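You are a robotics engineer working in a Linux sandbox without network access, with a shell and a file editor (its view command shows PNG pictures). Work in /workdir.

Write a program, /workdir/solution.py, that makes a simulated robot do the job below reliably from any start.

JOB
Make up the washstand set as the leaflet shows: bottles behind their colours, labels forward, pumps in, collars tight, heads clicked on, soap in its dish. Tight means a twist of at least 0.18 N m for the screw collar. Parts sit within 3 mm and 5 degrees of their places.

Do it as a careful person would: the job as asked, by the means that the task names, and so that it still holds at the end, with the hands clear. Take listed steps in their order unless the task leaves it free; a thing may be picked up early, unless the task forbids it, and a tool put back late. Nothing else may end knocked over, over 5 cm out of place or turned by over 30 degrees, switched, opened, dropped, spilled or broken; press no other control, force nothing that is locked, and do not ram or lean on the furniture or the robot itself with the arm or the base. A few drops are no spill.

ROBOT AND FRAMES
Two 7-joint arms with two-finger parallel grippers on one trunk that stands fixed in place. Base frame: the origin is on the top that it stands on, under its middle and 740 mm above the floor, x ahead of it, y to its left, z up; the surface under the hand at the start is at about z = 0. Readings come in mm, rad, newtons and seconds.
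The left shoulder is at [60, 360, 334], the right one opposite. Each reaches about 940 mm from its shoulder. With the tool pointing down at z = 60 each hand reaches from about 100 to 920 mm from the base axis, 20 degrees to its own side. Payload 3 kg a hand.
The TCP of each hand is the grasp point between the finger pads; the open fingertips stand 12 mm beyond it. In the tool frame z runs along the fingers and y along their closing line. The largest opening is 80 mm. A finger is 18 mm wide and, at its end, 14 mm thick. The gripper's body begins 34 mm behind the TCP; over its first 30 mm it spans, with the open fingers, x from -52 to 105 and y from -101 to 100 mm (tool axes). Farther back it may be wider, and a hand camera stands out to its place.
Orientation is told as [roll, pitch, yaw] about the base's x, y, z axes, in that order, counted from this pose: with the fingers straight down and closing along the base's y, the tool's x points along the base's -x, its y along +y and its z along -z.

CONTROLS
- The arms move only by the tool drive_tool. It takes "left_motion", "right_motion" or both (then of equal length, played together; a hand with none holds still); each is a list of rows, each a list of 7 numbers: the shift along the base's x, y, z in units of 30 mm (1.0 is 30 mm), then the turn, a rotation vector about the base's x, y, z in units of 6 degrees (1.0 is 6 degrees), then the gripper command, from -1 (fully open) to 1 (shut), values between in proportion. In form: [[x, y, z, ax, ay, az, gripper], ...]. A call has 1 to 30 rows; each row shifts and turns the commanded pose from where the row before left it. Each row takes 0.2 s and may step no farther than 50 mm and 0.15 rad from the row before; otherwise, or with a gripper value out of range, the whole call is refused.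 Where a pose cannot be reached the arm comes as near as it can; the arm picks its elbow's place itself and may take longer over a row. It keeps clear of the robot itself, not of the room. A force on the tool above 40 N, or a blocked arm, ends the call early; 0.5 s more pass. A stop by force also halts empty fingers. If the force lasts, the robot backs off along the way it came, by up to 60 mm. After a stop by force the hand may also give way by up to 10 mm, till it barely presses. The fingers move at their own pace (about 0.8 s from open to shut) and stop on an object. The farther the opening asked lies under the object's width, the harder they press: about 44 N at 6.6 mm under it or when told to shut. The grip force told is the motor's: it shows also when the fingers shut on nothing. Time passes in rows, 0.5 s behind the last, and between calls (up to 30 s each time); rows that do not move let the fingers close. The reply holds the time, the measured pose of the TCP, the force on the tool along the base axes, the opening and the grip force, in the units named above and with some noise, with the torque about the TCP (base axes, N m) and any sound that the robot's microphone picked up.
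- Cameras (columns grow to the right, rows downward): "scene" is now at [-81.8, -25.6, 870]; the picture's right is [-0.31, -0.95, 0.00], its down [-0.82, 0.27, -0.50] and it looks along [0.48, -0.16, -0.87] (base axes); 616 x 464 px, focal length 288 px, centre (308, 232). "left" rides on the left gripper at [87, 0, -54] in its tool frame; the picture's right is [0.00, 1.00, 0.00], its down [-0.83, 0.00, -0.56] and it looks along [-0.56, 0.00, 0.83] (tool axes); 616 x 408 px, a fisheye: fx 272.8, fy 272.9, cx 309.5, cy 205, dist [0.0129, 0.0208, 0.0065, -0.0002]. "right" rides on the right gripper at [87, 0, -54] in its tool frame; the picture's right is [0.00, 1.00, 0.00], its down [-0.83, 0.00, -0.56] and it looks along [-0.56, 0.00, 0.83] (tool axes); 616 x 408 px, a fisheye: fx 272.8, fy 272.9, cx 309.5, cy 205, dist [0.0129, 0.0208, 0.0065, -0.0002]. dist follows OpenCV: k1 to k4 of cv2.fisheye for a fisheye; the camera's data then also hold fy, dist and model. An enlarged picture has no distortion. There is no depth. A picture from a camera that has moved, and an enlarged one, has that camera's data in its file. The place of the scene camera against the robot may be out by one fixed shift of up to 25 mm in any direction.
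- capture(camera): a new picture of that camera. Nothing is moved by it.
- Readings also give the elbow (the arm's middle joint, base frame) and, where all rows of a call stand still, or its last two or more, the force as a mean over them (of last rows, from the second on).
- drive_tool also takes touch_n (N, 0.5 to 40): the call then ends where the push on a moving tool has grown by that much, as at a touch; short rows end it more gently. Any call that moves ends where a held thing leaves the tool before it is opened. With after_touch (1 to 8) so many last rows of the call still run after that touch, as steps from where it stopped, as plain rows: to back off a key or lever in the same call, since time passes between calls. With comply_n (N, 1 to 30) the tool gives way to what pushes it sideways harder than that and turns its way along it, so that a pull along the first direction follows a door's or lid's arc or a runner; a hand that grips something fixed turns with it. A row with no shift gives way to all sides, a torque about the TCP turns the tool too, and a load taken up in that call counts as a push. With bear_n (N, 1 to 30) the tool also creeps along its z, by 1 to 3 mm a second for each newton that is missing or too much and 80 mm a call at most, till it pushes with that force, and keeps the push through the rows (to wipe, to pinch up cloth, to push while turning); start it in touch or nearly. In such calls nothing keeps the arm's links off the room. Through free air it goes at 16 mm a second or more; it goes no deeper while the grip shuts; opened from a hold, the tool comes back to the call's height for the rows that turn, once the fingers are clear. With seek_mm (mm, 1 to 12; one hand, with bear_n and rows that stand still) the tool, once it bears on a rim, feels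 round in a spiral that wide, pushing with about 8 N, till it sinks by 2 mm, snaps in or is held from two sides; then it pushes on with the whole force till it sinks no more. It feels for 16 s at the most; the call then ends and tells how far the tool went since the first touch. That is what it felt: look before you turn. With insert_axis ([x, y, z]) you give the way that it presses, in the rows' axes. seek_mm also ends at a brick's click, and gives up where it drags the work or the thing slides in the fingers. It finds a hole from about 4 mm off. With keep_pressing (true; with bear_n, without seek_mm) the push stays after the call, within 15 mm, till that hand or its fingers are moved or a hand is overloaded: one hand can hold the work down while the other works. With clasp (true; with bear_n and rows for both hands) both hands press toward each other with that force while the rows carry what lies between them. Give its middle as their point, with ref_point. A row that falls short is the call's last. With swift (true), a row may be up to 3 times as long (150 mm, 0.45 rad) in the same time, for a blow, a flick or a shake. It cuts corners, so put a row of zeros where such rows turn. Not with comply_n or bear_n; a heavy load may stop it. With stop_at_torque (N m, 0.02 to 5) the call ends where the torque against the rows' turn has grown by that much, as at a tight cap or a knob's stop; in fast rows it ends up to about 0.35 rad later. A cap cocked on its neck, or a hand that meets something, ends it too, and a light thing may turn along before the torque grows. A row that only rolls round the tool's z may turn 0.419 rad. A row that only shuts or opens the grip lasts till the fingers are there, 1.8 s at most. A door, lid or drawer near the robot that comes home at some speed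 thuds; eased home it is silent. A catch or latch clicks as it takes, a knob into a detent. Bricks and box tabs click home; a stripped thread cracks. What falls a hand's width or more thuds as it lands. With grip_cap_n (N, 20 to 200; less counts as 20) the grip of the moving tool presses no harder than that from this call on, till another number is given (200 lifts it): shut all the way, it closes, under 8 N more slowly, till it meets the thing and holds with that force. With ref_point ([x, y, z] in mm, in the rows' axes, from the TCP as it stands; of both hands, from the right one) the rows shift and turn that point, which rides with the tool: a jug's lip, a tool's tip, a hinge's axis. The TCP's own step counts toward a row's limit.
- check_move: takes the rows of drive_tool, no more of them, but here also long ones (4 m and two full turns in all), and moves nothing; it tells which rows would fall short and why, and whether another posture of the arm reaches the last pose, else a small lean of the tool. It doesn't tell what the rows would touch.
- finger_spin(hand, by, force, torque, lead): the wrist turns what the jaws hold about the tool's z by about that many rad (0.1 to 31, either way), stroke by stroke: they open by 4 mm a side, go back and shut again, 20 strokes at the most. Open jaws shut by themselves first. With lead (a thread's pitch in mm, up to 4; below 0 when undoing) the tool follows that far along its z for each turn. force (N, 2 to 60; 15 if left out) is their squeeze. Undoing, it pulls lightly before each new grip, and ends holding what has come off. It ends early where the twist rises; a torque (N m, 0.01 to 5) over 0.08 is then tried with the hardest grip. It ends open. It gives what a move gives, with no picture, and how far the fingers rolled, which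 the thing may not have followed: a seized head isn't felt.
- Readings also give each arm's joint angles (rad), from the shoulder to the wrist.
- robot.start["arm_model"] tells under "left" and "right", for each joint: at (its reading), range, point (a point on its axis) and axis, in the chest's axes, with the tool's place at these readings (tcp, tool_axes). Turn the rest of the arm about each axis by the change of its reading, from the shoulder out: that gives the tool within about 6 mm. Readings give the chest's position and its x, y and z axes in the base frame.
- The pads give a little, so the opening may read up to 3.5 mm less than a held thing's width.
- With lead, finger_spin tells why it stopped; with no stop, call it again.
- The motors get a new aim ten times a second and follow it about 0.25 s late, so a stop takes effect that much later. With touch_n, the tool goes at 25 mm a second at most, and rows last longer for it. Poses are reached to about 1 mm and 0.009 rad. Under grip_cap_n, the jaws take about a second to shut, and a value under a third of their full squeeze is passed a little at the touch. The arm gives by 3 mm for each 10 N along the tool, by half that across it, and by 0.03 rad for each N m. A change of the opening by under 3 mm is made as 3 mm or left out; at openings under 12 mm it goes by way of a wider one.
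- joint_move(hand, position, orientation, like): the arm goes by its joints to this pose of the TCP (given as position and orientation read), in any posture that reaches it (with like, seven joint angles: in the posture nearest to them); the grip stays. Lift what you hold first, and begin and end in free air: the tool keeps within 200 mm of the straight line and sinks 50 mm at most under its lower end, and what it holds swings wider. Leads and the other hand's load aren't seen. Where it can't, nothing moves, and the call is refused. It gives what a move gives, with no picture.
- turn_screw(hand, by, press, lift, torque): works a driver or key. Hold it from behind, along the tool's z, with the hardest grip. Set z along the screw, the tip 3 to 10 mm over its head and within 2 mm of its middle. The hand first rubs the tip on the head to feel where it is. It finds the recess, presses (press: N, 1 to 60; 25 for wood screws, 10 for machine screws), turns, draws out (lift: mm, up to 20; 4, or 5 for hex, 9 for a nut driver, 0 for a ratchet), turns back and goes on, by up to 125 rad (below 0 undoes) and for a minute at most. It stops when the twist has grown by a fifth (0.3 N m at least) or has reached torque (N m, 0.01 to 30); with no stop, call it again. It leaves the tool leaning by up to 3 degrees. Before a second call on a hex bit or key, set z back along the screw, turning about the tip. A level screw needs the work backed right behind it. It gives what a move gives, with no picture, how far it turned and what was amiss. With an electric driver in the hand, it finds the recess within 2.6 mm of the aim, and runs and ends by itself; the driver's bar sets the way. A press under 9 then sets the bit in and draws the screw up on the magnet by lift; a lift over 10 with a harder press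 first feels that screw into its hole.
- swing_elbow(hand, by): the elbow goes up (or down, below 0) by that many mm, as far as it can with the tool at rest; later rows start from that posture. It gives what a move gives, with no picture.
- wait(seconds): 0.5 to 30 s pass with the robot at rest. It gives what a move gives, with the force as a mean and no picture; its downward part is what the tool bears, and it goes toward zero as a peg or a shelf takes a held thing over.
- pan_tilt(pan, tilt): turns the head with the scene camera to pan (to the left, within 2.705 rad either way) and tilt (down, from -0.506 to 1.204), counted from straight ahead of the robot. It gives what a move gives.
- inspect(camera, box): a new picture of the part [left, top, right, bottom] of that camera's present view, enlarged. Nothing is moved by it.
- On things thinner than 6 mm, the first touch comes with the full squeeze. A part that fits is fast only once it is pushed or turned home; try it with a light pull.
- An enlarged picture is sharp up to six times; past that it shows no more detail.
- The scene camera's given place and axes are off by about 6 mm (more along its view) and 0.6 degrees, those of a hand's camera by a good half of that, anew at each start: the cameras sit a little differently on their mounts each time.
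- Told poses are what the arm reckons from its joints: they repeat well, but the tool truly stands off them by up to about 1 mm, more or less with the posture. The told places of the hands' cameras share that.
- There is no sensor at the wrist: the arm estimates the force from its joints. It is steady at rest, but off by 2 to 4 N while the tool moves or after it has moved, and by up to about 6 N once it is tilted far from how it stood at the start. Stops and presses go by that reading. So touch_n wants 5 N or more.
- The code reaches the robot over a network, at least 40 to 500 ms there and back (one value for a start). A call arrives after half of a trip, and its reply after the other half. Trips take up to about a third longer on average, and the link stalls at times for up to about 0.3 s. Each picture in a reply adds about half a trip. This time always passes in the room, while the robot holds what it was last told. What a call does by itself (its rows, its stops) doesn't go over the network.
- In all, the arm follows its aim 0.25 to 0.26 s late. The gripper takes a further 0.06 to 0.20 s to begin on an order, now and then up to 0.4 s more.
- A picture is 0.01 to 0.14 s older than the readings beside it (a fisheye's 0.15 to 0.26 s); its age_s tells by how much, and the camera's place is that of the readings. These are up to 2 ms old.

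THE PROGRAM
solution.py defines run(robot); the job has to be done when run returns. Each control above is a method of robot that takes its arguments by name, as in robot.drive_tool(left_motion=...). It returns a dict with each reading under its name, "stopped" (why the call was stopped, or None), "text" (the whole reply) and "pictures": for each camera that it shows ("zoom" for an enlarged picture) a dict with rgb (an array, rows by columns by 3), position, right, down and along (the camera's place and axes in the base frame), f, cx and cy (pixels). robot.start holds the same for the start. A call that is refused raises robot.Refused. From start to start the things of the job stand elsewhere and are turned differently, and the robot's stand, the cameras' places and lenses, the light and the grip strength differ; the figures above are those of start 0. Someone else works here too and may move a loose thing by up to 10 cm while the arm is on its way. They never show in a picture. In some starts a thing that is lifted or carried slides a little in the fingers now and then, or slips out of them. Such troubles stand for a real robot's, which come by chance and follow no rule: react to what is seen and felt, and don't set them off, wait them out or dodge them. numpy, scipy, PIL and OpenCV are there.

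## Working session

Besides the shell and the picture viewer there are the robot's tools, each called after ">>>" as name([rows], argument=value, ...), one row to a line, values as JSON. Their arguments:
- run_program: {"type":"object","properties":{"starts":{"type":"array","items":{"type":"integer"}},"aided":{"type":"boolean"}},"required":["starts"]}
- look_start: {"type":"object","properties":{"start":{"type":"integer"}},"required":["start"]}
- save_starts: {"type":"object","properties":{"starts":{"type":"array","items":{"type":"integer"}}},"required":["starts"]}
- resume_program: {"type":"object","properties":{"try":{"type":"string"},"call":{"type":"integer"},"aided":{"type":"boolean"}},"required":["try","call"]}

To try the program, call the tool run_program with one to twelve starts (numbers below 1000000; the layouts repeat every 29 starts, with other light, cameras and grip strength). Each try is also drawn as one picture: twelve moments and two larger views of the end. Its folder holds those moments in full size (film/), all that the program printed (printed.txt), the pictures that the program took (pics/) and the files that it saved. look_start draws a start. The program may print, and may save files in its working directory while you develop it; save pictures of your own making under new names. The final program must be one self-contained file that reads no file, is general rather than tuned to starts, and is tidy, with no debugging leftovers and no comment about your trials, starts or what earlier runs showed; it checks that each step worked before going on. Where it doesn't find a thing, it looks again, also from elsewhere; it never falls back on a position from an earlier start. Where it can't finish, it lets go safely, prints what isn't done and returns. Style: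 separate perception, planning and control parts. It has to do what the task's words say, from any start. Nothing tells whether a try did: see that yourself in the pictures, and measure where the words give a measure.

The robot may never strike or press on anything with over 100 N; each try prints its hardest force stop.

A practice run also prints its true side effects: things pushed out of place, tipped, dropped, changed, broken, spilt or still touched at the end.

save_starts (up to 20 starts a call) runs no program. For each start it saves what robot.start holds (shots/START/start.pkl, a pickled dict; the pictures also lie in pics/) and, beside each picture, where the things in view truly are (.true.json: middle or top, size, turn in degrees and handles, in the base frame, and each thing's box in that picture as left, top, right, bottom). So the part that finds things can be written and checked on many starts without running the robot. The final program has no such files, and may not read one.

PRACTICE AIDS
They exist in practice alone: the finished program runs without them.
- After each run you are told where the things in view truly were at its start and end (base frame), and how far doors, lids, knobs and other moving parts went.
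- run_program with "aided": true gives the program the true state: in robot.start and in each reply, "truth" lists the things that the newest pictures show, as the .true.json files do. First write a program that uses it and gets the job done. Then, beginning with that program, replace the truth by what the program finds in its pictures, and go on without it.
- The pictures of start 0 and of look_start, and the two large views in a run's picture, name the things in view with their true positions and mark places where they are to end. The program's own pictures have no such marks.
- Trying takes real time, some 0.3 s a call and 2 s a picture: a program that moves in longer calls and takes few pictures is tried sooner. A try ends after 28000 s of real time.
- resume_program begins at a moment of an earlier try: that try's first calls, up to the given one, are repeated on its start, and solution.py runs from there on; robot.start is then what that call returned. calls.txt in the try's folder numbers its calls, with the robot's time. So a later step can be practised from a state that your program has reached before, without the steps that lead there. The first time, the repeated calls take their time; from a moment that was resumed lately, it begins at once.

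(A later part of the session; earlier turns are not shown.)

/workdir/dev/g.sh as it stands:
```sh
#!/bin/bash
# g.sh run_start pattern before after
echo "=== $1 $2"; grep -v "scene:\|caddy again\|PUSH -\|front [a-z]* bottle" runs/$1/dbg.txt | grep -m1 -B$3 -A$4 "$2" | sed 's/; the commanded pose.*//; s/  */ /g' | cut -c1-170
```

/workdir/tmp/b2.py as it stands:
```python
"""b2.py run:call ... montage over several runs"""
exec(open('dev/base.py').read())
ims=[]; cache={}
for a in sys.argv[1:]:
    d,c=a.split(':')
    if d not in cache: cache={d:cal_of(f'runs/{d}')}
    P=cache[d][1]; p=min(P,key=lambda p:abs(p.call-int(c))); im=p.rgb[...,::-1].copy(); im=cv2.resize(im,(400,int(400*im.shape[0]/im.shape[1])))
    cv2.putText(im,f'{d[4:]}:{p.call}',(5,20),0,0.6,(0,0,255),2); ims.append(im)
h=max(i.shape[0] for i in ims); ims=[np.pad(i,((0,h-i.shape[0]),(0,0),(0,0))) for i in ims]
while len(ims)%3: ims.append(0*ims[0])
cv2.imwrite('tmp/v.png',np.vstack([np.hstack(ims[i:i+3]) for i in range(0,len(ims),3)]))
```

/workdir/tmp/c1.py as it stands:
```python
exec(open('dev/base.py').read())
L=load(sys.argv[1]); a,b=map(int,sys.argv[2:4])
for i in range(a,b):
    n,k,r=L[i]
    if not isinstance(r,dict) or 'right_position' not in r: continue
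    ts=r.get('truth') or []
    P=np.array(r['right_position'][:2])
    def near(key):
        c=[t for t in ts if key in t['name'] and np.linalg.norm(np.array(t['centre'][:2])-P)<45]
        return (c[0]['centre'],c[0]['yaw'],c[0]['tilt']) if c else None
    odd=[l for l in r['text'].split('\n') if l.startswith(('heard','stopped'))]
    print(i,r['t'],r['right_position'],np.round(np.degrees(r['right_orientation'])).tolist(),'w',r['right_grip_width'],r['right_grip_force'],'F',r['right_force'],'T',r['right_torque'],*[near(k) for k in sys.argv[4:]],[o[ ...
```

>>> run_program(starts=[59,62,64,66,67,69,70,71,73,75], aided=true)

```text
start 59: the program ran to its end; ended at 1170 s after 702 calls; force stops 1, the hardest at 47 N; side effects: none; picture: runs/032_start59/film.png
truly, at the start (base frame, mm): cement caddy middle [378.0, -187.0, 18.0], turned 27.0 degrees; yellow pump bottle middle [247.0, 101.0, 57.0], turned -62.0 degrees; pump insert middle [612.0, -267.0, 89.0], turned -35.0 degrees; green pump bottle middle [156.0, -37.0, 57.0], turned -53.0 degrees; pump insert middle [661.0, -301.0, 89.0], turned -35.0 degrees; purple pump bottle middle [189.0, -136.0, 57.0], turned -20.0 degrees; pump insert middle [710.0, -336.0, 89.0], turned -35.0 degrees; pink soap cake middle [320.0, 25.0, 12.0], turned 50.0 degrees; screw collar middle [313.0, -449.0, 9.0], turned -108.0 degrees; pump head middle [528.0, -325.0, 20.0], turned 131.0 degrees; screw collar middle [392.0, -540.0, 9.0], turned -61.0 degrees; pump head middle [569.0, -371.0, 20.0], turned 131.0 degrees; screw collar middle [539.0, -556.0, 9.0], turned -19.0 degrees; pump head middle [610.0, -418.0, 20.0], turned 131.0 degrees; washstand set leaflet middle [590.0, 36.0, 133.0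], turned -41.0 degrees; pump stand middle [661.0, -301.0, 62.0], turned -35.0 degrees
truly, at the end (base frame, mm): cement caddy middle [379.0, -187.0, 18.0], turned 27.0 degrees; yellow pump bottle middle [292.0, -192.0, 69.0], turned 27.0 degrees; pump insert middle [363.0, -156.0, 89.0], turned 133.0 degrees; green pump bottle middle [363.0, -156.0, 69.0], turned 27.0 degrees; pump insert middle [292.0, -192.0, 89.0], turned 13.0 degrees; purple pump bottle middle [435.0, -120.0, 69.0], turned 27.0 degrees; pump insert middle [435.0, -120.0, 89.0], turned -33.0 degrees; pink soap cake middle [399.0, -227.0, 24.0], turned 27.0 degrees; screw collar middle [292.0, -192.0, 121.0], turned 1.0 degrees; pump head middle [297.0, -202.0, 159.0], turned 28.0 degrees; screw collar middle [435.0, -120.0, 121.0], turned 15.0 degrees; pump head middle [368.0, -167.0, 159.0], turned 27.0 degrees; screw collar middle [363.0, -156.0, 121.0], turned 28.0 degrees; pump head middle [440.0, -131.0, 159.0], turned 27.0 degrees; peg board middle [560.0, -379.0, 8.0], turned -49.0 degrees; pump stand middle [661.0, -301.0, 62.0], turned -35.0 degrees
Mishap: the pump has left the fingers.
Mishap: the soap has left the fingers.
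The washstand set is made up.
calls 702 pictures 121 cpu 71

start 62: the program ran to its end; ended at 1317 s after 771 calls; force stops 0; side effects: none; picture: runs/032_start62/film.png
truly, at the start (base frame, mm): cement caddy middle [440.0, -195.0, 18.0], turned 178.0 degrees; yellow pump bottle middle [279.0, 30.0, 57.0], turned 137.0 degrees; pump insert middle [648.0, -320.0, 89.0], turned -57.0 degrees; green pump bottle middle [118.0, 23.0, 57.0], turned -15.0 degrees; pump insert middle [681.0, -371.0, 89.0], turned -57.0 degrees; purple pump bottle middle [207.0, -147.0, 57.0], turned 176.0 degrees; pump insert middle [714.0, -421.0, 89.0], turned -57.0 degrees; pink soap cake middle [321.0, -388.0, 12.0], turned 165.0 degrees; screw collar middle [444.0, -477.0, 9.0], turned -42.0 degrees; pump head middle [556.0, -424.0, 20.0], turned 166.0 degrees; screw collar middle [354.0, -480.0, 9.0], turned -43.0 degrees; pump head middle [599.0, -471.0, 20.0], turned -84.0 degrees; screw collar middle [503.0, -526.0, 9.0], turned -84.0 degrees; pump head middle [647.0, -507.0, 20.0], turned 132.0 degrees; washstand set leaflet middle [594.0, 47.0, 133.0], turned -45.0 degrees; peg board middle [597.0, -469.0, 8.0], turned -48.0 degrees
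truly, at the end (base frame, mm): cement caddy middle [440.0, -195.0, 18.0], turned 178.0 degrees; yellow pump bottle middle [519.0, -232.0, 69.0], turned 177.0 degrees; pump insert middle [439.0, -230.0, 89.0], turned 163.0 degrees; green pump bottle middle [439.0, -230.0, 69.0], turned 176.0 degrees; pump insert middle [360.0, -227.0, 89.0], turned 117.0 degrees; purple pump bottle middle [359.0, -226.0, 69.0], turned 178.0 degrees; pump insert middle [519.0, -232.0, 89.0], turned 67.0 degrees; pink soap cake middle [442.0, -151.0, 24.0], turned -2.0 degrees; screw collar middle [519.0, -232.0, 121.0], turned -131.0 degrees; pump head middle [360.0, -215.0, 159.0], turned 178.0 degrees; screw collar middle [359.0, -226.0, 121.0], turned 167.0 degrees; pump head middle [439.0, -218.0, 159.0], turned 178.0 degrees; screw collar middle [439.0, -230.0, 121.0], turned 30.0 degrees; pump head middle [520.0, -220.0, 159.0], turned 178.0 degrees; washstand set leaflet middle [594.0, 47.0, 133.0], turned -45.0 degrees; pump stand middle [681.0, -371.0, 62.0], turned -57.0 degrees
Mishap: the pump has left the fingers.
Mishap: the head has left the fingers.
Mishap: a spout does not point to the front.
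Mishap: the spout does not point to the front.
The washstand set is made up.
calls 771 pictures 145 cpu 86

start 64: the program ran to its end; ended at 2235 s after 1284 calls; force stops 1, the hardest at 40 N; side effects: set bottle0 on the floor; set head1 on the floor; set pump2 on the floor; set collar2 on the floor; picture: runs/032_start64/film.png
truly, at the start (base frame, mm): cement caddy middle [366.0, -91.0, 18.0], turned -33.0 degrees; yellow pump bottle middle [243.0, 93.0, 57.0], turned 62.0 degrees; pump insert middle [570.0, -198.0, 89.0], turned -16.0 degrees; green pump bottle middle [75.0, 140.0, 57.0], turned -41.0 degrees; pump insert middle [627.0, -215.0, 89.0], turned -16.0 degrees; purple pump bottle middle [79.0, -70.0, 57.0], turned -57.0 degrees; pump insert middle [685.0, -231.0, 89.0], turned -16.0 degrees; pink soap cake middle [250.0, -175.0, 12.0], turned 130.0 degrees; screw collar middle [323.0, -281.0, 9.0], turned -73.0 degrees; pump head middle [497.0, -319.0, 20.0], turned 122.0 degrees; screw collar middle [385.0, -317.0, 9.0], turned -17.0 degrees; pump head middle [529.0, -372.0, 20.0], turned 122.0 degrees; screw collar middle [412.0, -504.0, 9.0], turned -46.0 degrees; pump head middle [562.0, -424.0, 20.0], turned 122.0 degrees; washstand set leaflet middle [485.0, 135.0, 133.0], turned -48.0 degrees; pump stand middle [627.0, -215.0, 62.0], turned -16.0 degrees
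truly, at the end (base frame, mm): cement caddy middle [366.0, -91.0, 18.0], turned -33.0 degrees; yellow pump bottle middle [27.0, -1003.0, -714.0], turned -93.0 degrees; pump insert middle [454.0, -108.0, 90.0], turned 125.0 degrees; green pump bottle middle [400.0, -72.0, 72.0], turned -33.0 degrees; pump insert middle [410.0, -79.0, 89.0], turned -77.0 degrees; purple pump bottle middle [454.0, -107.0, 69.0], turned -33.0 degrees; pump insert middle [28.0, -983.0, -715.0], turned -1.0 degrees; pink soap cake middle [250.0, -175.0, 12.0], turned 130.0 degrees; screw collar middle [455.0, -109.0, 122.0], turned 138.0 degrees; pump head middle [231.0, 44.0, 12.0], turned -68.0 degrees; screw collar middle [425.0, -88.0, 115.0], turned 51.0 degrees; pump head middle [39.0, -913.0, -719.0], turned 178.0 degrees; screw collar middle [28.0, -951.0, -714.0], turned 179.0 degrees; pump head middle [506.0, -411.0, 12.0], turned -178.0 degrees; peg board middle [522.0, -366.0, 8.0], turned -58.0 degrees; pump stand middle [627.0, -214.0, 62.0], turned -16.0 degrees
Mishap: the yellow bottle has left the fingers.
Mishap: the hand did not get down to the yellow bottle.
Mishap: the head has left the fingers.
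Mishap: the head is not seen in its place.
Mishap: the pump is not where it was.
Mishap: the pump is not where it was.
Mishap: the pump is not where it was.
Mishap: the pump is not where it was.
Mishap: the pump is not where it was.
Mishap: the grip missed the head.
Mishap: the hand did not get down to the head.
Mishap: the hand did not get down to the head.
Mishap: the hand did not get down to the head.
Mishap: the hand did not get down to the head.
Mishap: the pump is not where it was.
Mishap: the pump is not where it was.
Not done: head (green), head (purple), soap
calls 1284 pictures 296 cpu 229

start 66: the program ran to its end; ended at 910 s after 647 calls; force stops 0; side effects: none; picture: runs/032_start66/film.png
truly, at the start (base frame, mm): cement caddy middle [399.0, -265.0, 18.0], turned 134.0 degrees; yellow pump bottle middle [165.0, 41.0, 57.0], turned -137.0 degrees; pump insert middle [642.0, -301.0, 89.0], turned -51.0 degrees; green pump bottle middle [189.0, -133.0, 57.0], turned 73.0 degrees; pump insert middle [680.0, -348.0, 89.0], turned -51.0 degrees; purple pump bottle middle [301.0, -38.0, 57.0], turned 81.0 degrees; pump insert middle [718.0, -394.0, 89.0], turned -51.0 degrees; pink soap cake middle [264.0, -430.0, 12.0], turned 133.0 degrees; screw collar middle [421.0, -468.0, 9.0], turned -28.0 degrees; pump head middle [556.0, -377.0, 20.0], turned 136.0 degrees; screw collar middle [475.0, -447.0, 9.0], turned -45.0 degrees; pump head middle [600.0, -420.0, 20.0], turned 136.0 degrees; screw collar middle [397.0, -523.0, 9.0], turned -52.0 degrees; pump head middle [560.0, -553.0, 12.0], turned -51.0 degrees; washstand set leaflet middle [519.0, 35.0, 133.0], turned -28.0 degrees; peg board middle [592.0, -428.0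, 8.0], turned -44.0 degrees
truly, at the end (base frame, mm): cement caddy middle [399.0, -265.0, 18.0], turned 134.0 degrees; yellow pump bottle middle [431.0, -347.0, 69.0], turned 134.0 degrees; pump insert middle [373.0, -287.0, 90.0], turned 44.0 degrees; green pump bottle middle [373.0, -289.0, 69.0], turned 134.0 degrees; pump insert middle [319.0, -232.0, 90.0], turned 14.0 degrees; purple pump bottle middle [318.0, -232.0, 69.0], turned 135.0 degrees; pump insert middle [477.0, -77.0, 9.0], turned -164.0 degrees; pink soap cake middle [264.0, -430.0, 12.0], turned 133.0 degrees; screw collar middle [421.0, -468.0, 9.0], turned -28.0 degrees; pump head middle [556.0, -377.0, 20.0], turned 136.0 degrees; screw collar middle [475.0, -447.0, 9.0], turned -45.0 degrees; pump head middle [600.0, -420.0, 20.0], turned 136.0 degrees; screw collar middle [397.0, -523.0, 9.0], turned -52.0 degrees; pump head middle [560.0, -553.0, 12.0], turned -51.0 degrees; peg board middle [592.0, -428.0, 8.0], turned -44.0 degrees; pump stand middle [680.0, -348.0, 62.0], turned -51.0 degrees
Mishap: the hand did not get down to the green bottle.
Mishap: the pump has left the fingers.
Mishap: a part cannot be gripped where it is.
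Mishap: a part cannot be gripped where it is.
Mishap: a part cannot be gripped where it is.
Mishap: a part cannot be gripped where it is.
Mishap: a part cannot be gripped where it is.
Mishap: a part cannot be gripped where it is.
Mishap: a part cannot be gripped where it is.
Mishap: a part cannot be gripped where it is.
Mishap: a part cannot be gripped where it is.
Mishap: a part cannot be gripped where it is.
Mishap: a part cannot be gripped where it is.
Mishap: a part cannot be gripped where it is.
Mishap: a part cannot be gripped where it is.
Mishap: a part cannot be gripped where it is.
Not done: pump (yellow), collar (yellow), head (yellow), collar (green), head (green), collar (purple), head (purple), soap
calls 647 pictures 240 cpu 110

start 67: the program ran to its end; ended at 1266 s after 711 calls; force stops 0; side effects: none; picture: runs/032_start67/film.png
truly, at the start (base frame, mm): cement caddy middle [426.0, -170.0, 18.0], turned 45.0 degrees; yellow pump bottle middle [284.0, 53.0, 57.0], turned -33.0 degrees; pump insert middle [607.0, -298.0, 89.0], turned -51.0 degrees; green pump bottle middle [121.0, -74.0, 57.0], turned 163.0 degrees; pump insert middle [645.0, -345.0, 89.0], turned -51.0 degrees; purple pump bottle middle [270.0, -108.0, 57.0], turned 31.0 degrees; pump insert middle [683.0, -391.0, 89.0], turned -51.0 degrees; pink soap cake middle [206.0, -207.0, 12.0], turned 143.0 degrees; screw collar middle [379.0, -388.0, 9.0], turned -41.0 degrees; pump head middle [536.0, -396.0, 20.0], turned 139.0 degrees; screw collar middle [435.0, -417.0, 9.0], turned -62.0 degrees; pump head middle [583.0, -437.0, 20.0], turned 139.0 degrees; screw collar middle [528.0, -493.0, 9.0], turned -156.0 degrees; pump head middle [629.0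, -478.0, 20.0], turned 139.0 degrees; washstand set leaflet middle [582.0, 26.0, 133.0], turned -48.0 degrees; peg board middle [575.0, -446.0, 8.0], turned -41.0 degrees
truly, at the end (base frame, mm): cement caddy middle [426.0, -170.0, 18.0], turned 45.0 degrees; yellow pump bottle middle [345.0, -201.0, 69.0], turned 45.0 degrees; pump insert middle [345.0, -201.0, 89.0], turned 35.0 degrees; green pump bottle middle [402.0, -146.0, 69.0], turned 45.0 degrees; pump insert middle [457.0, -88.0, 89.0], turned 32.0 degrees; purple pump bottle middle [458.0, -88.0, 69.0], turned 44.0 degrees; pump insert middle [403.0, -146.0, 89.0], turned -103.0 degrees; pink soap cake middle [457.0, -201.0, 24.0], turned -135.0 degrees; screw collar middle [345.0, -201.0, 121.0], turned 98.0 degrees; pump head middle [354.0, -209.0, 159.0], turned 46.0 degrees; screw collar middle [458.0, -88.0, 121.0], turned 121.0 degrees; pump head middle [466.0, -96.0, 159.0], turned 46.0 degrees; screw collar middle [402.0, -146.0, 121.0], turned -1.0 degrees; pump head middle [411.0, -154.0, 159.0], turned 44.0 degrees; washstand set leaflet middle [582.0, 26.0, 133.0], turned -48.0 degrees; pump stand middle [645.0, -345.0, 62.0], turned -51.0 degrees
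Mishap: the head has left the fingers.
Mishap: the soap has left the fingers.
The washstand set is made up.
calls 711 pictures 125 cpu 91

start 69: the program ran to its end; ended at 1651 s after 837 calls; force stops 0; side effects: none; picture: runs/032_start69/film.png
truly, at the start (base frame, mm): cement caddy middle [426.0, -185.0, 18.0], turned -163.0 degrees; yellow pump bottle middle [211.0, 87.0, 57.0], turned 96.0 degrees; pump insert middle [629.0, -288.0, 89.0], turned -39.0 degrees; green pump bottle middle [48.0, -100.0, 57.0], turned -18.0 degrees; pump insert middle [676.0, -326.0, 89.0], turned -39.0 degrees; purple pump bottle middle [299.0, -48.0, 57.0], turned 87.0 degrees; pump insert middle [722.0, -364.0, 89.0], turned -39.0 degrees; pink soap cake middle [294.0, -328.0, 12.0], turned -66.0 degrees; screw collar middle [461.0, -436.0, 9.0], turned -31.0 degrees; pump head middle [596.0, -382.0, 20.0], turned 117.0 degrees; screw collar middle [497.0, -538.0, 9.0], turned -18.0 degrees; pump head middle [624.0, -437.0, 20.0], turned 117.0 degrees; screw collar middle [467.0, -608.0, 9.0], turned -53.0 degrees; pump head middle [653.0, -492.0, 20.0], turned 117.0 degrees; washstand set leaflet middle [586.0, 38.0, 133.0], turned -41.0 degrees; pump stand middle [676.0, -326.0, 62.0], turned -39.0 degrees
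truly, at the end (base frame, mm): cement caddy middle [427.0, -185.0, 18.0], turned -163.0 degrees; yellow pump bottle middle [514.0, -196.0, 69.0], turned -163.0 degrees; pump insert middle [514.0, -196.0, 89.0], turned -179.0 degrees; green pump bottle middle [436.0, -218.0, 69.0], turned -163.0 degrees; pump insert middle [436.0, -218.0, 89.0], turned 115.0 degrees; purple pump bottle middle [360.0, -242.0, 69.0], turned -164.0 degrees; pump insert middle [360.0, -242.0, 89.0], turned 16.0 degrees; pink soap cake middle [414.0, -143.0, 24.0], turned -163.0 degrees; screw collar middle [436.0, -218.0, 121.0], turned -43.0 degrees; pump head middle [433.0, -206.0, 159.0], turned -163.0 degrees; screw collar middle [514.0, -196.0, 121.0], turned -70.0 degrees; pump head middle [511.0, -185.0, 159.0], turned -163.0 degrees; screw collar middle [360.0, -242.0, 121.0], turned -154.0 degrees; pump head middle [356.0, -231.0, 159.0], turned -163.0 degrees; washstand set leaflet middle [586.0, 38.0, 133.0], turned -41.0 degrees; pump stand middle [675.0, -326.0, 62.0], turned -39.0 degrees
Mishap: the collar has left the fingers.
Mishap: the head has left the fingers.
The washstand set is made up.
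calls 837 pictures 137 cpu 170

start 70: the program ran to its end; ended at 1522 s after 825 calls; force stops 0; side effects: none; picture: runs/032_start70/film.png
truly, at the start (base frame, mm): cement caddy middle [329.0, -250.0, 18.0], turned 73.0 degrees; yellow pump bottle middle [425.0, 106.0, 57.0], turned -9.0 degrees; pump insert middle [438.0, -499.0, 89.0], turned -90.0 degrees; green pump bottle middle [258.0, 64.0, 57.0], turned -119.0 degrees; pump insert middle [438.0, -559.0, 89.0], turned -90.0 degrees; purple pump bottle middle [350.0, -51.0, 57.0], turned 82.0 degrees; pump insert middle [438.0, -619.0, 89.0], turned -90.0 degrees; pink soap cake middle [17.0, -166.0, 12.0], turned 89.0 degrees; screw collar middle [173.0, -395.0, 9.0], turned -105.0 degrees; pump head middle [305.0, -505.0, 20.0], turned 88.0 degrees; screw collar middle [144.0, -521.0, 9.0], turned -95.0 degrees; pump head middle [302.0, -567.0, 20.0], turned 88.0 degrees; screw collar middle [62.0, -604.0, 9.0], turned -83.0 degrees; pump head middle [300.0, -629.0, 20.0], turned 88.0 degrees; washstand set leaflet middle [599.0, -185.0, 133.0], turned -94.0 degrees
truly, at the end (base frame, mm): cement caddy middle [329.0, -250.0, 18.0], turned 73.0 degrees; yellow pump bottle middle [273.0, -317.0, 69.0], turned 73.0 degrees; pump insert middle [319.0, -163.0, 89.0], turned -145.0 degrees; green pump bottle middle [296.0, -240.0, 69.0], turned 72.0 degrees; pump insert middle [296.0, -240.0, 89.0], turned 4.0 degrees; purple pump bottle middle [319.0, -163.0, 69.0], turned 72.0 degrees; pink soap cake middle [373.0, -264.0, 24.0], turned -107.0 degrees; screw collar middle [296.0, -240.0, 121.0], turned 118.0 degrees; pump head middle [330.0, -167.0, 159.0], turned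 74.0 degrees; screw collar middle [319.0, -163.0, 121.0], turned 101.0 degrees; pump head middle [307.0, -243.0, 159.0], turned 73.0 degrees; screw collar middle [273.0, -317.0, 121.0], turned 140.0 degrees; pump head middle [284.0, -320.0, 159.0], turned 74.0 degrees; washstand set leaflet middle [599.0, -185.0, 133.0], turned -94.0 degrees; pump stand middle [437.0, -560.0, 62.0], turned -90.0 degrees; peg board middle [291.0, -566.0, 8.0], turned -92.0 degrees
Mishap: the collar has left the fingers.
Mishap: the grip missed the collar.
Mishap: the head has left the fingers.
The washstand set is made up.
calls 825 pictures 135 cpu 89

start 71: the program ran to its end; ended at 2038 s after 960 calls; force stops 0; side effects: none; picture: runs/032_start71/film.png
truly, at the start (base frame, mm): cement caddy middle [358.0, -259.0, 18.0], turned 91.0 degrees; yellow pump bottle middle [377.0, 66.0, 57.0], turned -62.0 degrees; pump insert middle [406.0, -467.0, 89.0], turned -73.0 degrees; green pump bottle middle [201.0, 4.0, 57.0], turned -114.0 degrees; pump insert middle [424.0, -524.0, 89.0], turned -73.0 degrees; purple pump bottle middle [324.0, -42.0, 57.0], turned 123.0 degrees; pump insert middle [441.0, -581.0, 89.0], turned -73.0 degrees; pink soap cake middle [202.0, -177.0, 12.0], turned 94.0 degrees; screw collar middle [198.0, -373.0, 9.0], turned -122.0 degrees; pump head middle [299.0, -475.0, 20.0], turned 95.0 degrees; screw collar middle [178.0, -465.0, 9.0], turned -68.0 degrees; pump head middle [298.0, -540.0, 20.0], turned -55.0 degrees; screw collar middle [206.0, -618.0, 9.0], turned -97.0 degrees; pump head middle [311.0, -599.0, 20.0], turned 95.0 degrees; washstand set leaflet middle [568.0, -103.0, 133.0], turned -84.0 degrees
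truly, at the end (base frame, mm): cement caddy middle [358.0, -259.0, 18.0], turned 91.0 degrees; yellow pump bottle middle [325.0, -341.0, 69.0], turned 91.0 degrees; pump insert middle [322.0, -260.0, 89.0], turned 177.0 degrees; green pump bottle middle [322.0, -260.0, 69.0], turned 91.0 degrees; pump insert middle [325.0, -340.0, 89.0], turned -44.0 degrees; purple pump bottle middle [321.0, -179.0, 69.0], turned 91.0 degrees; pump insert middle [321.0, -179.0, 89.0], turned 32.0 degrees; pink soap cake middle [401.0, -258.0, 24.0], turned -89.0 degrees; screw collar middle [322.0, -260.0, 121.0], turned 90.0 degrees; pump head middle [333.0, -179.0, 159.0], turned 91.0 degrees; screw collar middle [321.0, -179.0, 121.0], turned 125.0 degrees; pump head middle [334.0, -259.0, 158.0], turned 93.0 degrees; screw collar middle [325.0, -341.0, 121.0], turned 128.0 degrees; pump head middle [337.0, -340.0, 159.0], turned 91.0 degrees; washstand set leaflet middle [568.0, -103.0, 133.0], turned -84.0 degrees; pump stand middle [423.0, -524.0, 62.0], turned -73.0 degrees
Mishap: the pump has left the fingers.
Mishap: the head has left the fingers.
Mishap: the caddy is not where it was.
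Mishap: the hand did not get down to the soap.
The washstand set is made up.
calls 960 pictures 166 cpu 115

start 73: the program ran to its end; ended at 3247 s after 1533 calls; force stops 4, the hardest at 48 N; side effects: none; picture: runs/032_start73/film.png
truly, at the start (base frame, mm): cement caddy middle [308.0, -279.0, 18.0], turned -4.0 degrees; yellow pump bottle middle [357.0, -59.0, 57.0], turned -71.0 degrees; pump insert middle [377.0, -481.0, 89.0], turned -84.0 degrees; green pump bottle middle [127.0, -25.0, 57.0], turned 57.0 degrees; pump insert middle [384.0, -541.0, 89.0], turned -84.0 degrees; purple pump bottle middle [251.0, -80.0, 57.0], turned -63.0 degrees; pump insert middle [390.0, -600.0, 89.0], turned -84.0 degrees; pink soap cake middle [100.0, -132.0, 12.0], turned -158.0 degrees; screw collar middle [151.0, -476.0, 9.0], turned -62.0 degrees; pump head middle [265.0, -519.0, 20.0], turned 87.0 degrees; screw collar middle [111.0, -545.0, 9.0], turned -61.0 degrees; pump head middle [261.0, -581.0, 20.0], turned 87.0 degrees; screw collar middle [178.0, -620.0, 9.0], turned -104.0 degrees; pump head middle [258.0, -643.0, 20.0], turned 87.0 degrees; pump stand middle [384.0, -541.0, 62.0], turned -84.0 degrees; peg board middle [250.0, -580.0, 8.0], turned -93.0 degrees
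truly, at the end (base frame, mm): cement caddy middle [308.0, -278.0, 18.0], turned -4.0 degrees; yellow pump bottle middle [232.0, -237.0, 69.0], turned -4.0 degrees; pump insert middle [391.0, -249.0, 89.0], turned -76.0 degrees; green pump bottle middle [311.0, -244.0, 69.0], turned -5.0 degrees; pump insert middle [232.0, -237.0, 89.0], turned 11.0 degrees; purple pump bottle middle [391.0, -249.0, 69.0], turned -5.0 degrees; pump insert middle [272.0, -358.0, 27.0], turned -13.0 degrees; pink soap cake middle [100.0, -132.0, 12.0], turned -158.0 degrees; screw collar middle [311.0, -244.0, 121.0], turned -110.0 degrees; pump head middle [265.0, -519.0, 20.0], turned 87.0 degrees; screw collar middle [232.0, -237.0, 121.0], turned -140.0 degrees; pump head middle [379.0, -350.0, 31.0], turned -153.0 degrees; screw collar middle [391.0, -249.0, 121.0], turned 0.0 degrees; pump head middle [231.0, -249.0, 159.0], turned -4.0 degrees; washstand set leaflet middle [588.0, -304.0, 133.0], turned -95.0 degrees; pump stand middle [384.0, -541.0, 62.0], turned -84.0 degrees
Mishap: the pump has left the fingers.
Mishap: a part cannot be gripped where it is.
Mishap: a part cannot be gripped where it is.
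Mishap: a part cannot be gripped where it is.
Mishap: a part cannot be gripped where it is.
Mishap: no pale pump was found.
Mishap: no pale pump was found.
Mishap: a part cannot be gripped where it is.
Mishap: a part cannot be gripped where it is.
Mishap: a part cannot be gripped where it is.
Mishap: a part cannot be gripped where it is.
Mishap: a part cannot be gripped where it is.
Mishap: the pump is not where it was.
Mishap: the collar has left the fingers.
Mishap: the arm fell short.
Mishap: the head is not seen in its place.
Not done: head (green), head (purple), soap
calls 1533 pictures 395 cpu 231

start 75: the program ran to its end; ended at 1310 s after 821 calls; force stops 0; side effects: none; picture: runs/032_start75/film.png
truly, at the start (base frame, mm): cement caddy middle [380.0, -202.0, 18.0], turned -114.0 degrees; yellow pump bottle middle [452.0, 60.0, 57.0], turned -41.0 degrees; pump insert middle [451.0, -434.0, 89.0], turned -102.0 degrees; green pump bottle middle [221.0, -4.0, 57.0], turned -88.0 degrees; pump insert middle [438.0, -492.0, 89.0], turned -102.0 degrees; purple pump bottle middle [325.0, 44.0, 57.0], turned -118.0 degrees; pump insert middle [425.0, -551.0, 89.0], turned -102.0 degrees; pink soap cake middle [150.0, -84.0, 12.0], turned 169.0 degrees; screw collar middle [207.0, -441.0, 9.0], turned -88.0 degrees; pump head middle [338.0, -400.0, 20.0], turned 90.0 degrees; screw collar middle [152.0, -503.0, 9.0], turned -110.0 degrees; pump head middle [338.0, -462.0, 20.0], turned 90.0 degrees; screw collar middle [219.0, -564.0, 9.0], turned -106.0 degrees; pump head middle [338.0, -524.0, 20.0], turned 90.0 degrees; pump stand middle [438.0, -492.0, 62.0], turned -102.0 degrees; washstand set leaflet middle [657.0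, -125.0, 133.0], turned -87.0 degrees
truly, at the end (base frame, mm): cement caddy middle [380.0, -202.0, 18.0], turned -114.0 degrees; yellow pump bottle middle [445.0, -144.0, 69.0], turned -114.0 degrees; pump insert middle [378.0, -289.0, 89.0], turned -171.0 degrees; green pump bottle middle [412.0, -217.0, 69.0], turned -116.0 degrees; pump insert middle [412.0, -217.0, 89.0], turned -139.0 degrees; purple pump bottle middle [379.0, -290.0, 69.0], turned -116.0 degrees; pump insert middle [445.0, -144.0, 90.0], turned -21.0 degrees; pink soap cake middle [150.0, -84.0, 12.0], turned 169.0 degrees; screw collar middle [412.0, -217.0, 121.0], turned 54.0 degrees; pump head middle [338.0, -400.0, 20.0], turned 90.0 degrees; screw collar middle [379.0, -290.0, 121.0], turned 69.0 degrees; pump head middle [338.0, -462.0, 20.0], turned 90.0 degrees; screw collar middle [474.0, -239.0, 16.0], turned -175.0 degrees; pump head middle [338.0, -524.0, 20.0], turned 90.0 degrees; washstand set leaflet middle [657.0, -125.0, 133.0], turned -87.0 degrees; pump stand middle [438.0, -492.0, 62.0], turned -102.0 degrees
Mishap: the collar has left the fingers.
Mishap: a part cannot be gripped where it is.
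Mishap: a part cannot be gripped where it is.
Mishap: no black collar was found.
Mishap: a part cannot be gripped where it is.
Mishap: a part cannot be gripped where it is.
Mishap: a part cannot be gripped where it is.
Mishap: a part cannot be gripped where it is.
Mishap: a part cannot be gripped where it is.
Mishap: a part cannot be gripped where it is.
Mishap: a part cannot be gripped where it is.
Mishap: a part cannot be gripped where it is.
Mishap: a part cannot be gripped where it is.
Mishap: no black collar was found.
Mishap: a part cannot be gripped where it is.
Mishap: no black collar was found.
Not done: collar (yellow), head (yellow), head (green), head (purple), soap
calls 821 pictures 260 cpu 173
```

```bash
cd /workdir; dev/g.sh 032_start64 "the head is not seen in its place" 22 14; python3 dev/scan.py runs/032_start64 | tail -32 | cut -c1-170
```

```text
=== 032_start64 the head is not seen in its place
[560] check collar score 0.87 sharp 0.97 seen 0.59 shift [0.1 0.35 0.71] tilt 1.7 spin -0.0 |err [-0.7 -1.4 0.9] tilt 1.7/0
[560] == head cost 4.4 lean 0 t 1075.5 
[564] take head score 0.97 sharp 0.99 seen 1.0 moved 4.5 |err [-1.7 -1.5 -0.1] yaw -0.7 tilt 0.1/0
[567] width 24.6 25.4 24.7
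[573] drive_tool: heard: thud
[575] DROP head (np.float64(360.0), np.float64(-408.0), 0) 151
[577] TROUBLE the head has left the fingers
[598] spot pink 0 [ 252. -168. 17.] soap 0.97 1.0 1.0 0 |err [ 0.8 -0. 1.1] yaw 0.1 tilt 0.0/0
[600] spot black 0 [432. -64. 17.] collar 0.37 0.54 0.71 76 |err [ 39.5 -7.7 -62.9] tilt 76.4/0
[604] spot black 0 [ 428. -236. 17.] head 0.84 0.85 1.0 67 |err [0.3 0.3 0.8] yaw 3.7 tilt 67.1/67
[606] lean yellow bottle 0.66 0 0.66 0
[608] lean green bottle 0.79 1 0.79 1
[610] lean purple bottle 0.79 0 0.79 0
[610] == head cost 5.4 lean 10 t 1161.0 
[614] take head score 0.85 sharp 0.89 seen 1.0 moved 2.1 |err [ 0.2 -0.5 -0. ] yaw -0.2 tilt 0.1/0
[618] width 24.8 25.4 25.4
[625] held head score 0.76 sharp 0.9 seen 0.75 slip [-0.64 -0.34 0.39] 2.8 |err [-0.5 0.8 0.4] yaw -1.2 tilt 2.7/0
[625] host pump score 0.56 sharp 0.81 seen 0.44 moved [-1.63 0.02 0.01] |err [-0.7 -0.3 0.5] tilt 0.0/0
[628] touch at 7.4
[644] drive_tool: heard: snap
[644] PUSH SNAP cmd [ -0.9 -3.3 -28. ] moved [ -0.8 -1.7 -28.8] F [-1.8, 3.2, 18.8] head z 158.0 tilt 2 lean 13
[648] check head score 0.26 sharp 0.37 seen 1.0 shift [-1.85 -0.63 -0.17] tilt 0.4 spin 6.1 |err [ -1.9 -1.1 -46.1] yaw 4.0 tilt 0.4/4
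[648] TROUBLE the head is not seen in its place
[652] drive_tool: heard: thud, thud, thud
[667] lean yellow bottle 0.15 3 0.35 17
[669] lean green bottle 0.37 3 0.44 15
[671] lean purple bottle 0.32 1 0.94 16
[678] == head cost 3.0 lean 0 t 1270.5 
[682] take head score 0.97 sharp 0.99 seen 1.0 moved 3.1 |err [-1. -0.4 0.5] yaw -0.6 tilt 0.1/0
[685] width 24.8 25.4 24.4
[690] held head score 0.92 sharp 0.99 seen 0.73 slip [0.19 0.01 0.47] 0.6 |err [1.2 0.7 0.8] yaw -0.4 tilt 0.5/0
[690] host pump score 0.26 sharp 0.44 seen 0.33 moved [-1.09 -2.92 0.02] |err [-26.6 13. 0.5] tilt 0.0/35
[690] host collar score 0.17 sharp 0.29 seen 0.65 moved [1.6 0.84 0.02] |err [-38.9 25.7 6.2] tilt 1.6/35
[690] host pump score 0.26 sharp 0.44 seen 0.33 moved [-1.09 -2.92 0.02] |err [-26.6 13. 0.5] tilt 0.0/35
[690] host green bottle score 0.3 sharp 0.43 seen 0.29 moved [-2.96 -0.36 0.01] |err [-17.3 9.1 -3. ] yaw -0.1 tilt 0.4/35
[690] TROUBLE the pump is not where it was
[695] held head score 0.96 sharp 1.0 seen 0.71 slip [-0.6 0.68 0.28] 0.3 |err [-1.9 0.5 0.8] yaw -0.1 tilt 0.1/0
032_start64
   1285
   [89]drive MOVED yellow pump bottle [184.  40. 224.]->[182. 171.  26.] tilt 90 tool [208.  48. 253.]
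   [334]drive MOVED screw collar [318. -18. 126.]->[324. -20. 127.] tilt 3 tool [318. -18. 136.]
   [335]drive MOVED screw collar [324. -20. 127.]->[317. -18. 126.] tilt 0 tool [318. -18. 136.]
   [400] TILT screw collar 9
   [408]drive MOVED screw collar [386. -61. 128.]->[390. -57. 129.] tilt 4 tool [387. -61. 138.]
   [409]drive MOVED screw collar [390. -57. 129.]->[385. -62. 128.] tilt 0 tool [386. -62. 137.]
   [573]drive MOVED pump head [ 360. -421.  163.]->[ 415. -240.   17.] tilt 68 tool [ 385. -413.  171.]
   [574]wait MOVED pump head [ 415. -240.   17.]->[ 430. -236.    8.] tilt 67 tool [ 385. -413.  171.]
   [638]drive SLIP pump head [ 0.   0.8 -3. ] tilt 2
   [641]drive SLIP pump head [-1.2 -0.3 -3.7] tilt 3
   [647]drive MOVED yellow pump bottle [318. -17.  69.]->[321. -20. 115.] tilt 2 tool [317. -19. 200.]
   [647]drive MOVED pump insert [320. -17.  90.]->[321. -19. 136.] tilt 2 tool [317. -19. 200.]
   [647]drive MOVED pump head [314. -27. 159.]->[312. -28. 205.] tilt 3 tool [317. -19. 200.]
   [647]drive MOVED screw collar [318. -18. 121.]->[320. -19. 168.] tilt 2 tool [317. -19. 200.]
```

```bash
cd /workdir; python3 tmp/c1.py runs/032_start64 625 653 "pump head" collar | sed 's/, /,/g; s/ T \[[^]]*\]//' | cut -c1-200; python3 tmp/b2.py 032_start64:614 032_start64:625 032_start64:648
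```

```text
626 1194.8 [316.4,-19.6,194.7] [0.0,-13.0,34.0] w 24.8 24.7 F [-1.0,-0.1,0.1] ([311.0,-28.0,187.0],-32.0,2) ([318.0,-18.0,121.0],72.0,0) [] 
627 1195.8 [317.6,-18.8,194.7] [0.0,-13.0,34.0] w 24.8 25.5 F [0.0,0.1,0.6] ([312.0,-28.0,187.0],-32.0,2) ([318.0,-18.0,121.0],72.0,0) [] 
628 1198.6 [317.6,-18.4,173.8] [0.0,-13.0,34.0] w 24.8 24.8 F [0.7,-0.4,-1.3] ([312.0,-28.0,166.0],-32.0,2) ([319.0,-18.0,121.0],72.0,0) ['stopped in row 11 (right hand): the force on the t'] 
629 1199.8 [317.5,-18.9,173.3] [0.0,-13.0,34.0] w 24.8 24.7 F [0.2,-0.5,2.2] ([312.0,-28.0,165.0],-32.0,2) ([319.0,-18.0,121.0],72.0,0) [] 
630 1201.1 [317.8,-18.3,173.1] [0.0,-13.0,34.0] w 24.8 25.2 F [-0.4,-1.9,6.6] ([313.0,-27.0,165.0],-32.0,3) ([319.0,-18.0,121.0],72.0,0) [] 
631 1202.3 [317.5,-17.8,173.2] [0.0,-13.0,34.0] w 24.8 24.3 F [-0.4,-4.3,9.6] ([312.0,-27.0,165.0],-32.0,3) ([319.0,-17.0,121.0],72.0,0) [] 
632 1203.6 [317.9,-17.9,173.1] [1.0,-13.0,34.0] w 24.8 24.8 F [-2.4,-2.7,15.0] ([313.0,-27.0,165.0],-32.0,3) ([319.0,-17.0,121.0],73.0,0) [] 
633 1204.8 [317.5,-18.4,172.9] [1.0,-13.0,34.0] w 24.8 24.9 F [-2.0,-3.2,19.9] ([312.0,-27.0,165.0],-32.0,3) ([319.0,-18.0,121.0],73.0,0) [] 
634 1206.0 [317.6,-18.2,172.7] [1.0,-13.0,34.0] w 24.8 25.3 F [-2.7,-2.9,25.5] ([312.0,-27.0,165.0],-32.0,3) ([319.0,-17.0,121.0],73.0,0) [] 
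635 1207.3 [317.7,-18.1,172.1] [1.0,-13.0,34.0] w 24.8 25.1 F [-4.4,-2.5,28.0] ([313.0,-27.0,164.0],-32.0,3) ([319.0,-17.0,121.0],73.0,0) [] 
636 1208.5 [318.2,-17.4,170.9] [1.0,-13.0,34.0] w 24.6 24.9 F [-1.0,-2.0,30.3] ([313.0,-27.0,164.0],-32.0,1) ([319.0,-17.0,121.0],73.0,0) [] 
637 1209.8 [318.2,-17.5,170.4] [1.0,-14.0,34.0] w 24.6 24.9 F [-0.4,0.3,32.2] ([313.0,-27.0,164.0],-31.0,1) ([319.0,-17.0,121.0],73.0,0) [] 
638 1211.0 [318.1,-17.9,169.2] [1.0,-14.0,34.0] w 24.6 24.9 F [0.6,1.6,34.4] ([313.0,-27.0,164.0],-31.0,2) ([319.0,-18.0,121.0],73.0,0) [] 
639 1212.3 [317.7,-18.2,168.0] [1.0,-14.0,34.0] w 24.6 25.1 F [2.7,-0.6,37.0] ([312.0,-27.0,163.0],-31.0,1) ([318.0,-18.0,121.0],73.0,0) [] 
640 1213.5 [317.3,-18.5,166.2] [1.0,-14.0,34.0] w 24.8 24.7 F [-0.1,-1.3,38.3] ([312.0,-27.0,162.0],-31.0,2) ([318.0,-18.0,121.0],73.0,0) [] 
641 1214.8 [316.7,-18.8,162.3] [1.0,-14.0,34.0] w 25.1 24.8 F [-0.8,-0.7,33.1] ([312.0,-28.0,161.0],-30.0,3) ([318.0,-18.0,121.0],73.0,0) [] 
642 1216.0 [316.9,-18.8,160.6] [1.0,-14.0,34.0] w 25.1 25.1 F [-3.0,-1.1,34.8] ([312.0,-28.0,160.0],-30.0,3) ([319.0,-18.0,121.0],73.0,0) [] 
643 1217.6 [317.0,-18.8,160.8] [0.0,-13.0,34.0] w 25.1 25.1 F [-0.2,0.0,0.9] ([313.0,-28.0,160.0],-30.0,2) ([319.0,-18.0,121.0],73.0,0) [] 
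644 1220.1 [316.8,-20.1,145.0] [1.0,-13.0,34.0] w 14.3 24.8 F [-1.8,3.2,18.8] ([313.0,-28.0,158.0],-32.0,2) ([319.0,-18.0,121.0],73.0,0) ['heard: snap'] 
645 1221.5 [317.1,-18.9,145.3] [0.0,-12.0,34.0] w 14.3 25.5 F [-0.4,-0.9,3.1] ([314.0,-27.0,159.0],-32.0,2) ([320.0,-17.0,121.0],73.0,0) [] 
646 1222.6 [317.1,-18.9,145.2] [0.0,-12.0,34.0] w 25.4 0.2 F [-0.2,-0.1,1.7] ([313.0,-28.0,158.0],-32.0,2) ([319.0,-18.0,121.0],73.0,0) [] 
647 1224.6 [316.9,-19.3,200.4] [0.0,-12.0,34.0] w 25.7 0.6 F [-0.6,-1.9,0.9] ([312.0,-28.0,205.0],-31.0,3) ([320.0,-19.0,168.0],74.0,2) [] 
649 1227.0 [484.6,-283.3,242.8] [-4.0,-2.0,-2.0] w 28.9 20.5 F [-1.7,-0.3,0.0] ([497.0,-319.0,20.0],122.0,0) ([471.0,-258.0,211.0],41.0,52) [] 
650 1229.1 [417.8,-577.8,299.5] [-4.0,10.0,-38.0] w 28.9 20.0 F [-0.4,0.2,0.3] ([409.0,-576.0,295.0],-115.0,51) ([417.0,-546.0,272.0],4.0,59) [] 
651 1231.8 [181.0,-731.1,369.7] [-0.0,21.0,-72.0] w 28.9 20.3 F [-1.1,-0.7,-0.3] ([175.0,-725.0,367.0],-163.0,62) ([199.0,-700.0,348.0],-30.0,69) [] 
652 1233.2 [181.1,-731.1,369.5] [-0.0,21.0,-72.0] w 79.9 0.0 F [-1.1,-0.7,0.1] None None ['heard: thud,thud,thud'] 
```

View /workdir/tmp/v.png

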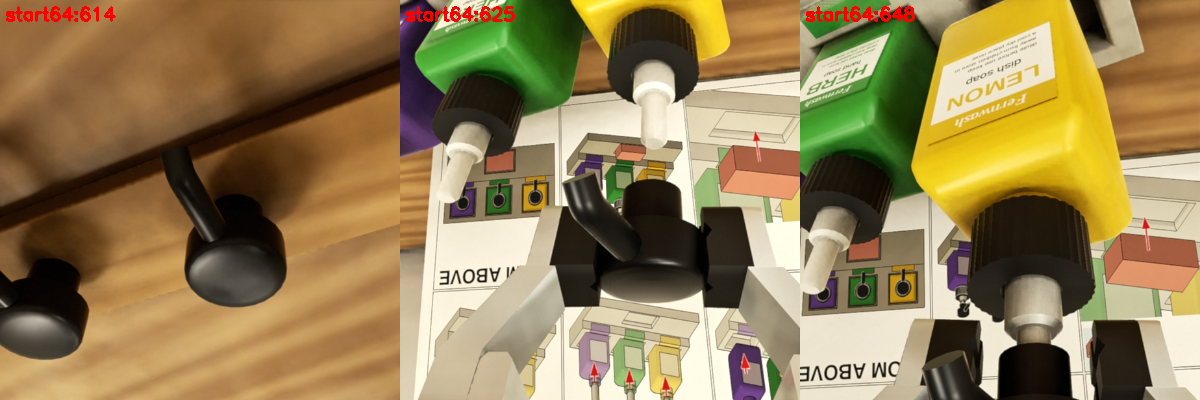

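```bash
cd /workdir; for d in runs/03[012]* runs/02[78]*; do echo -n "${d:5}: "; grep -h "width 2[345]\.. 25.4" $d/dbg.txt | awk '{printf "%s ", $5}'; echo -n " | "; grep -h "SNAP" $d/dbg.txt | sed 's/.*cmd \[\(.*\)\] moved \[\(.*\)\] F \[.*, \(.*\)\] head.*/\1 \2 \3/' | awk '{printf "%s/%s/%sN ", $3,$6,$7}'; echo; done | cut -c1-130
```

```text
030_start32: 43.8 43.8 43.9  | -12./-5.5/18.5N -14./-8.3/16.9N -14./-6.8/16.5N 
030_start36:  | 
030_start38: 43.6 43.2 43.1  | -18./-5.6/32.7N -24./-7.6/38.1N 
030_start40: 39.2 39.2 38.2  | -20./-7.3/31.1N -14./-6.7/16.6N -14./-7./12.3N 
030_start42: 27.7 28.1 28.2  | -20./-8./34.1N -20./-7.5/29.6N -14./-7.8/15.9N 
030_start44: 32.1 31.0 32.4  | -12./-8./16.4N -14./-7.9/14.9N -14./-7.5/19.5N 
030_start45: 40.3 40.1 40.4  | -22./-8.4/30.3N -16./-6.9/18.4N -14./-7.2/13.4N 
030_start46: 38.6 39.0 38.9  | -22./-7.5/33.1N -14./-8./11.8N -12./-4.9/14.4N 
030_start47: 29.1 29.2 29.1  | -12./-5.3/13.6N -14./-5.3/16.9N -12./-5.6/14.4N 
030_start48: 39.8 39.5 39.6  | -14./-7.4/18.7N -22./-8./33.6N -12./-6.6/13.0N 
030_start63: 31.6 31.0 30.3  | -20./-9.5/-0.3N -10./-5./14.6N -14./-6.6/16.9N 
030_start72: 34.3 33.8 34.3  | -20./-8.2/32.9N -14./-8./14.9N -10./-4.5/13.2N 
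031_start36: 30.5 31.2 30.8  | -12./-6.1/15.0N -14./-7.2/16.2N -12./-6.1/13.5N 
031_start58:  | 
031_start61: 30.9 31.4 31.8  | -14./-7.8/16.2N -14./-7.9/16.7N -14./-7.6/13.6N 
032_start59: 31.1 31.3 30.7  | -24./-10.3/35.0N -10./-4.4/13.9N -16./-7.7/17.7N 
032_start62: 38.0 38.0 38.7 37.8  | -20./-7.5/28.9N -14./-7.5/16.7N -14./-6.7/13.6N 
032_start64: 24.7 25.4 24.4 24.9 25.3 25.0 25.0 24.8 24.8  | -28./-28.8/18.8N 
032_start66:  | 
032_start67: 35.7 35.8 36.3 36.1  | -12./-7./14.9N -14./-7.1/17.2N -16./-7.2/16.1N 
032_start69: 39.9 39.8 39.8 23.2 23.7 40.4  | -14./-6.9/17.3N -18./-5.5/27.0N -12./-4.3/15.8N 
032_start70: 39.0 38.9 38.9 39.1  | -10./-5.2/16.2N -12./-7./12.0N -14./-7.1/15.0N 
032_start71: 28.8 29.5 28.9 29.1  | -22./-10./33.7N -20./-8.3/27.1N -14./-7.2/17.0N 
032_start73: 33.2 32.3 32.8  | -18./-7./33.3N 
032_start75:  | 
027_start11: 27.7 28.4 27.6  | -14./-7./14.1N -12./-5.8/14.4N -12./-5.1/13.0N 
027_start12: 36.1 36.2 36.2  | -18./-7.6/30.0N -14./-7.8/14.1N -14./-5.5/14.2N 
027_start13:  | 
027_start15:  | 
027_start18: 36.7 37.2 37.5  | -18./-6.6/25.9N -14./-7.8/12.5N -14./-7.3/14.9N 
027_start3: 28.3 29.3 28.7  | -10./-5.1/14.8N -10./-4.3/16.1N -12./-5.8/16.2N 
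027_start5:  | 
027_start7: 31.1 31.1 30.8  | -12./-6.9/11.7N -22./-8.7/31.2N -12./-4.6/11.0N 
028_start0: 44.0 43.6 44.1  | 
028_start1: 28.6 28.8 29.0  | -22./-9.4/31.7N -12./-5.1/13.6N -16./-6.7/16.3N 
028_start10: 42.0 42.0 42.2  | -20./-6.2/34.9N -12./-5.3/14.1N -14./-6.5/14.9N 
028_start14: 31.4 30.9 31.1  | -22./-8.7/36.2N -14./-7.3/15.6N 
028_start16: 42.1 42.1 41.8  | -22./-8./31.9N -14./-8./14.6N -14./-5.6/16.3N 
028_start17: 43.1 42.6 42.8  | -20./-7.5/29.8N -12./-4.9/16.3N -14./-7.3/15.9N 
028_start19: 30.5 30.9 30.9  | -14./-8.2/16.4N -18./-6.8/27.1N -14./-7.4/12.9N 
028_start2: 28.0 28.7 28.4  | -20./-10.6/29.6N -12./-4.5/15.9N -14./-6.4/16.3N 
028_start3: 29.7 29.5 29.1  | 
028_start4: 28.9 28.4 28.8  | -10./-5.2/14.1N -14./-8./16.5N -14./-7.6/14.2N 
028_start8: 42.1 41.4 41.8  | -14./-7.8/14.7N -20./-7./32.9N -12./-5.1/16.1N 
028_start9: 39.0 38.8 39.2  | -14./-6.8/15.3N -16./-7.8/18.7N -16./-7.2/15.9N 
```

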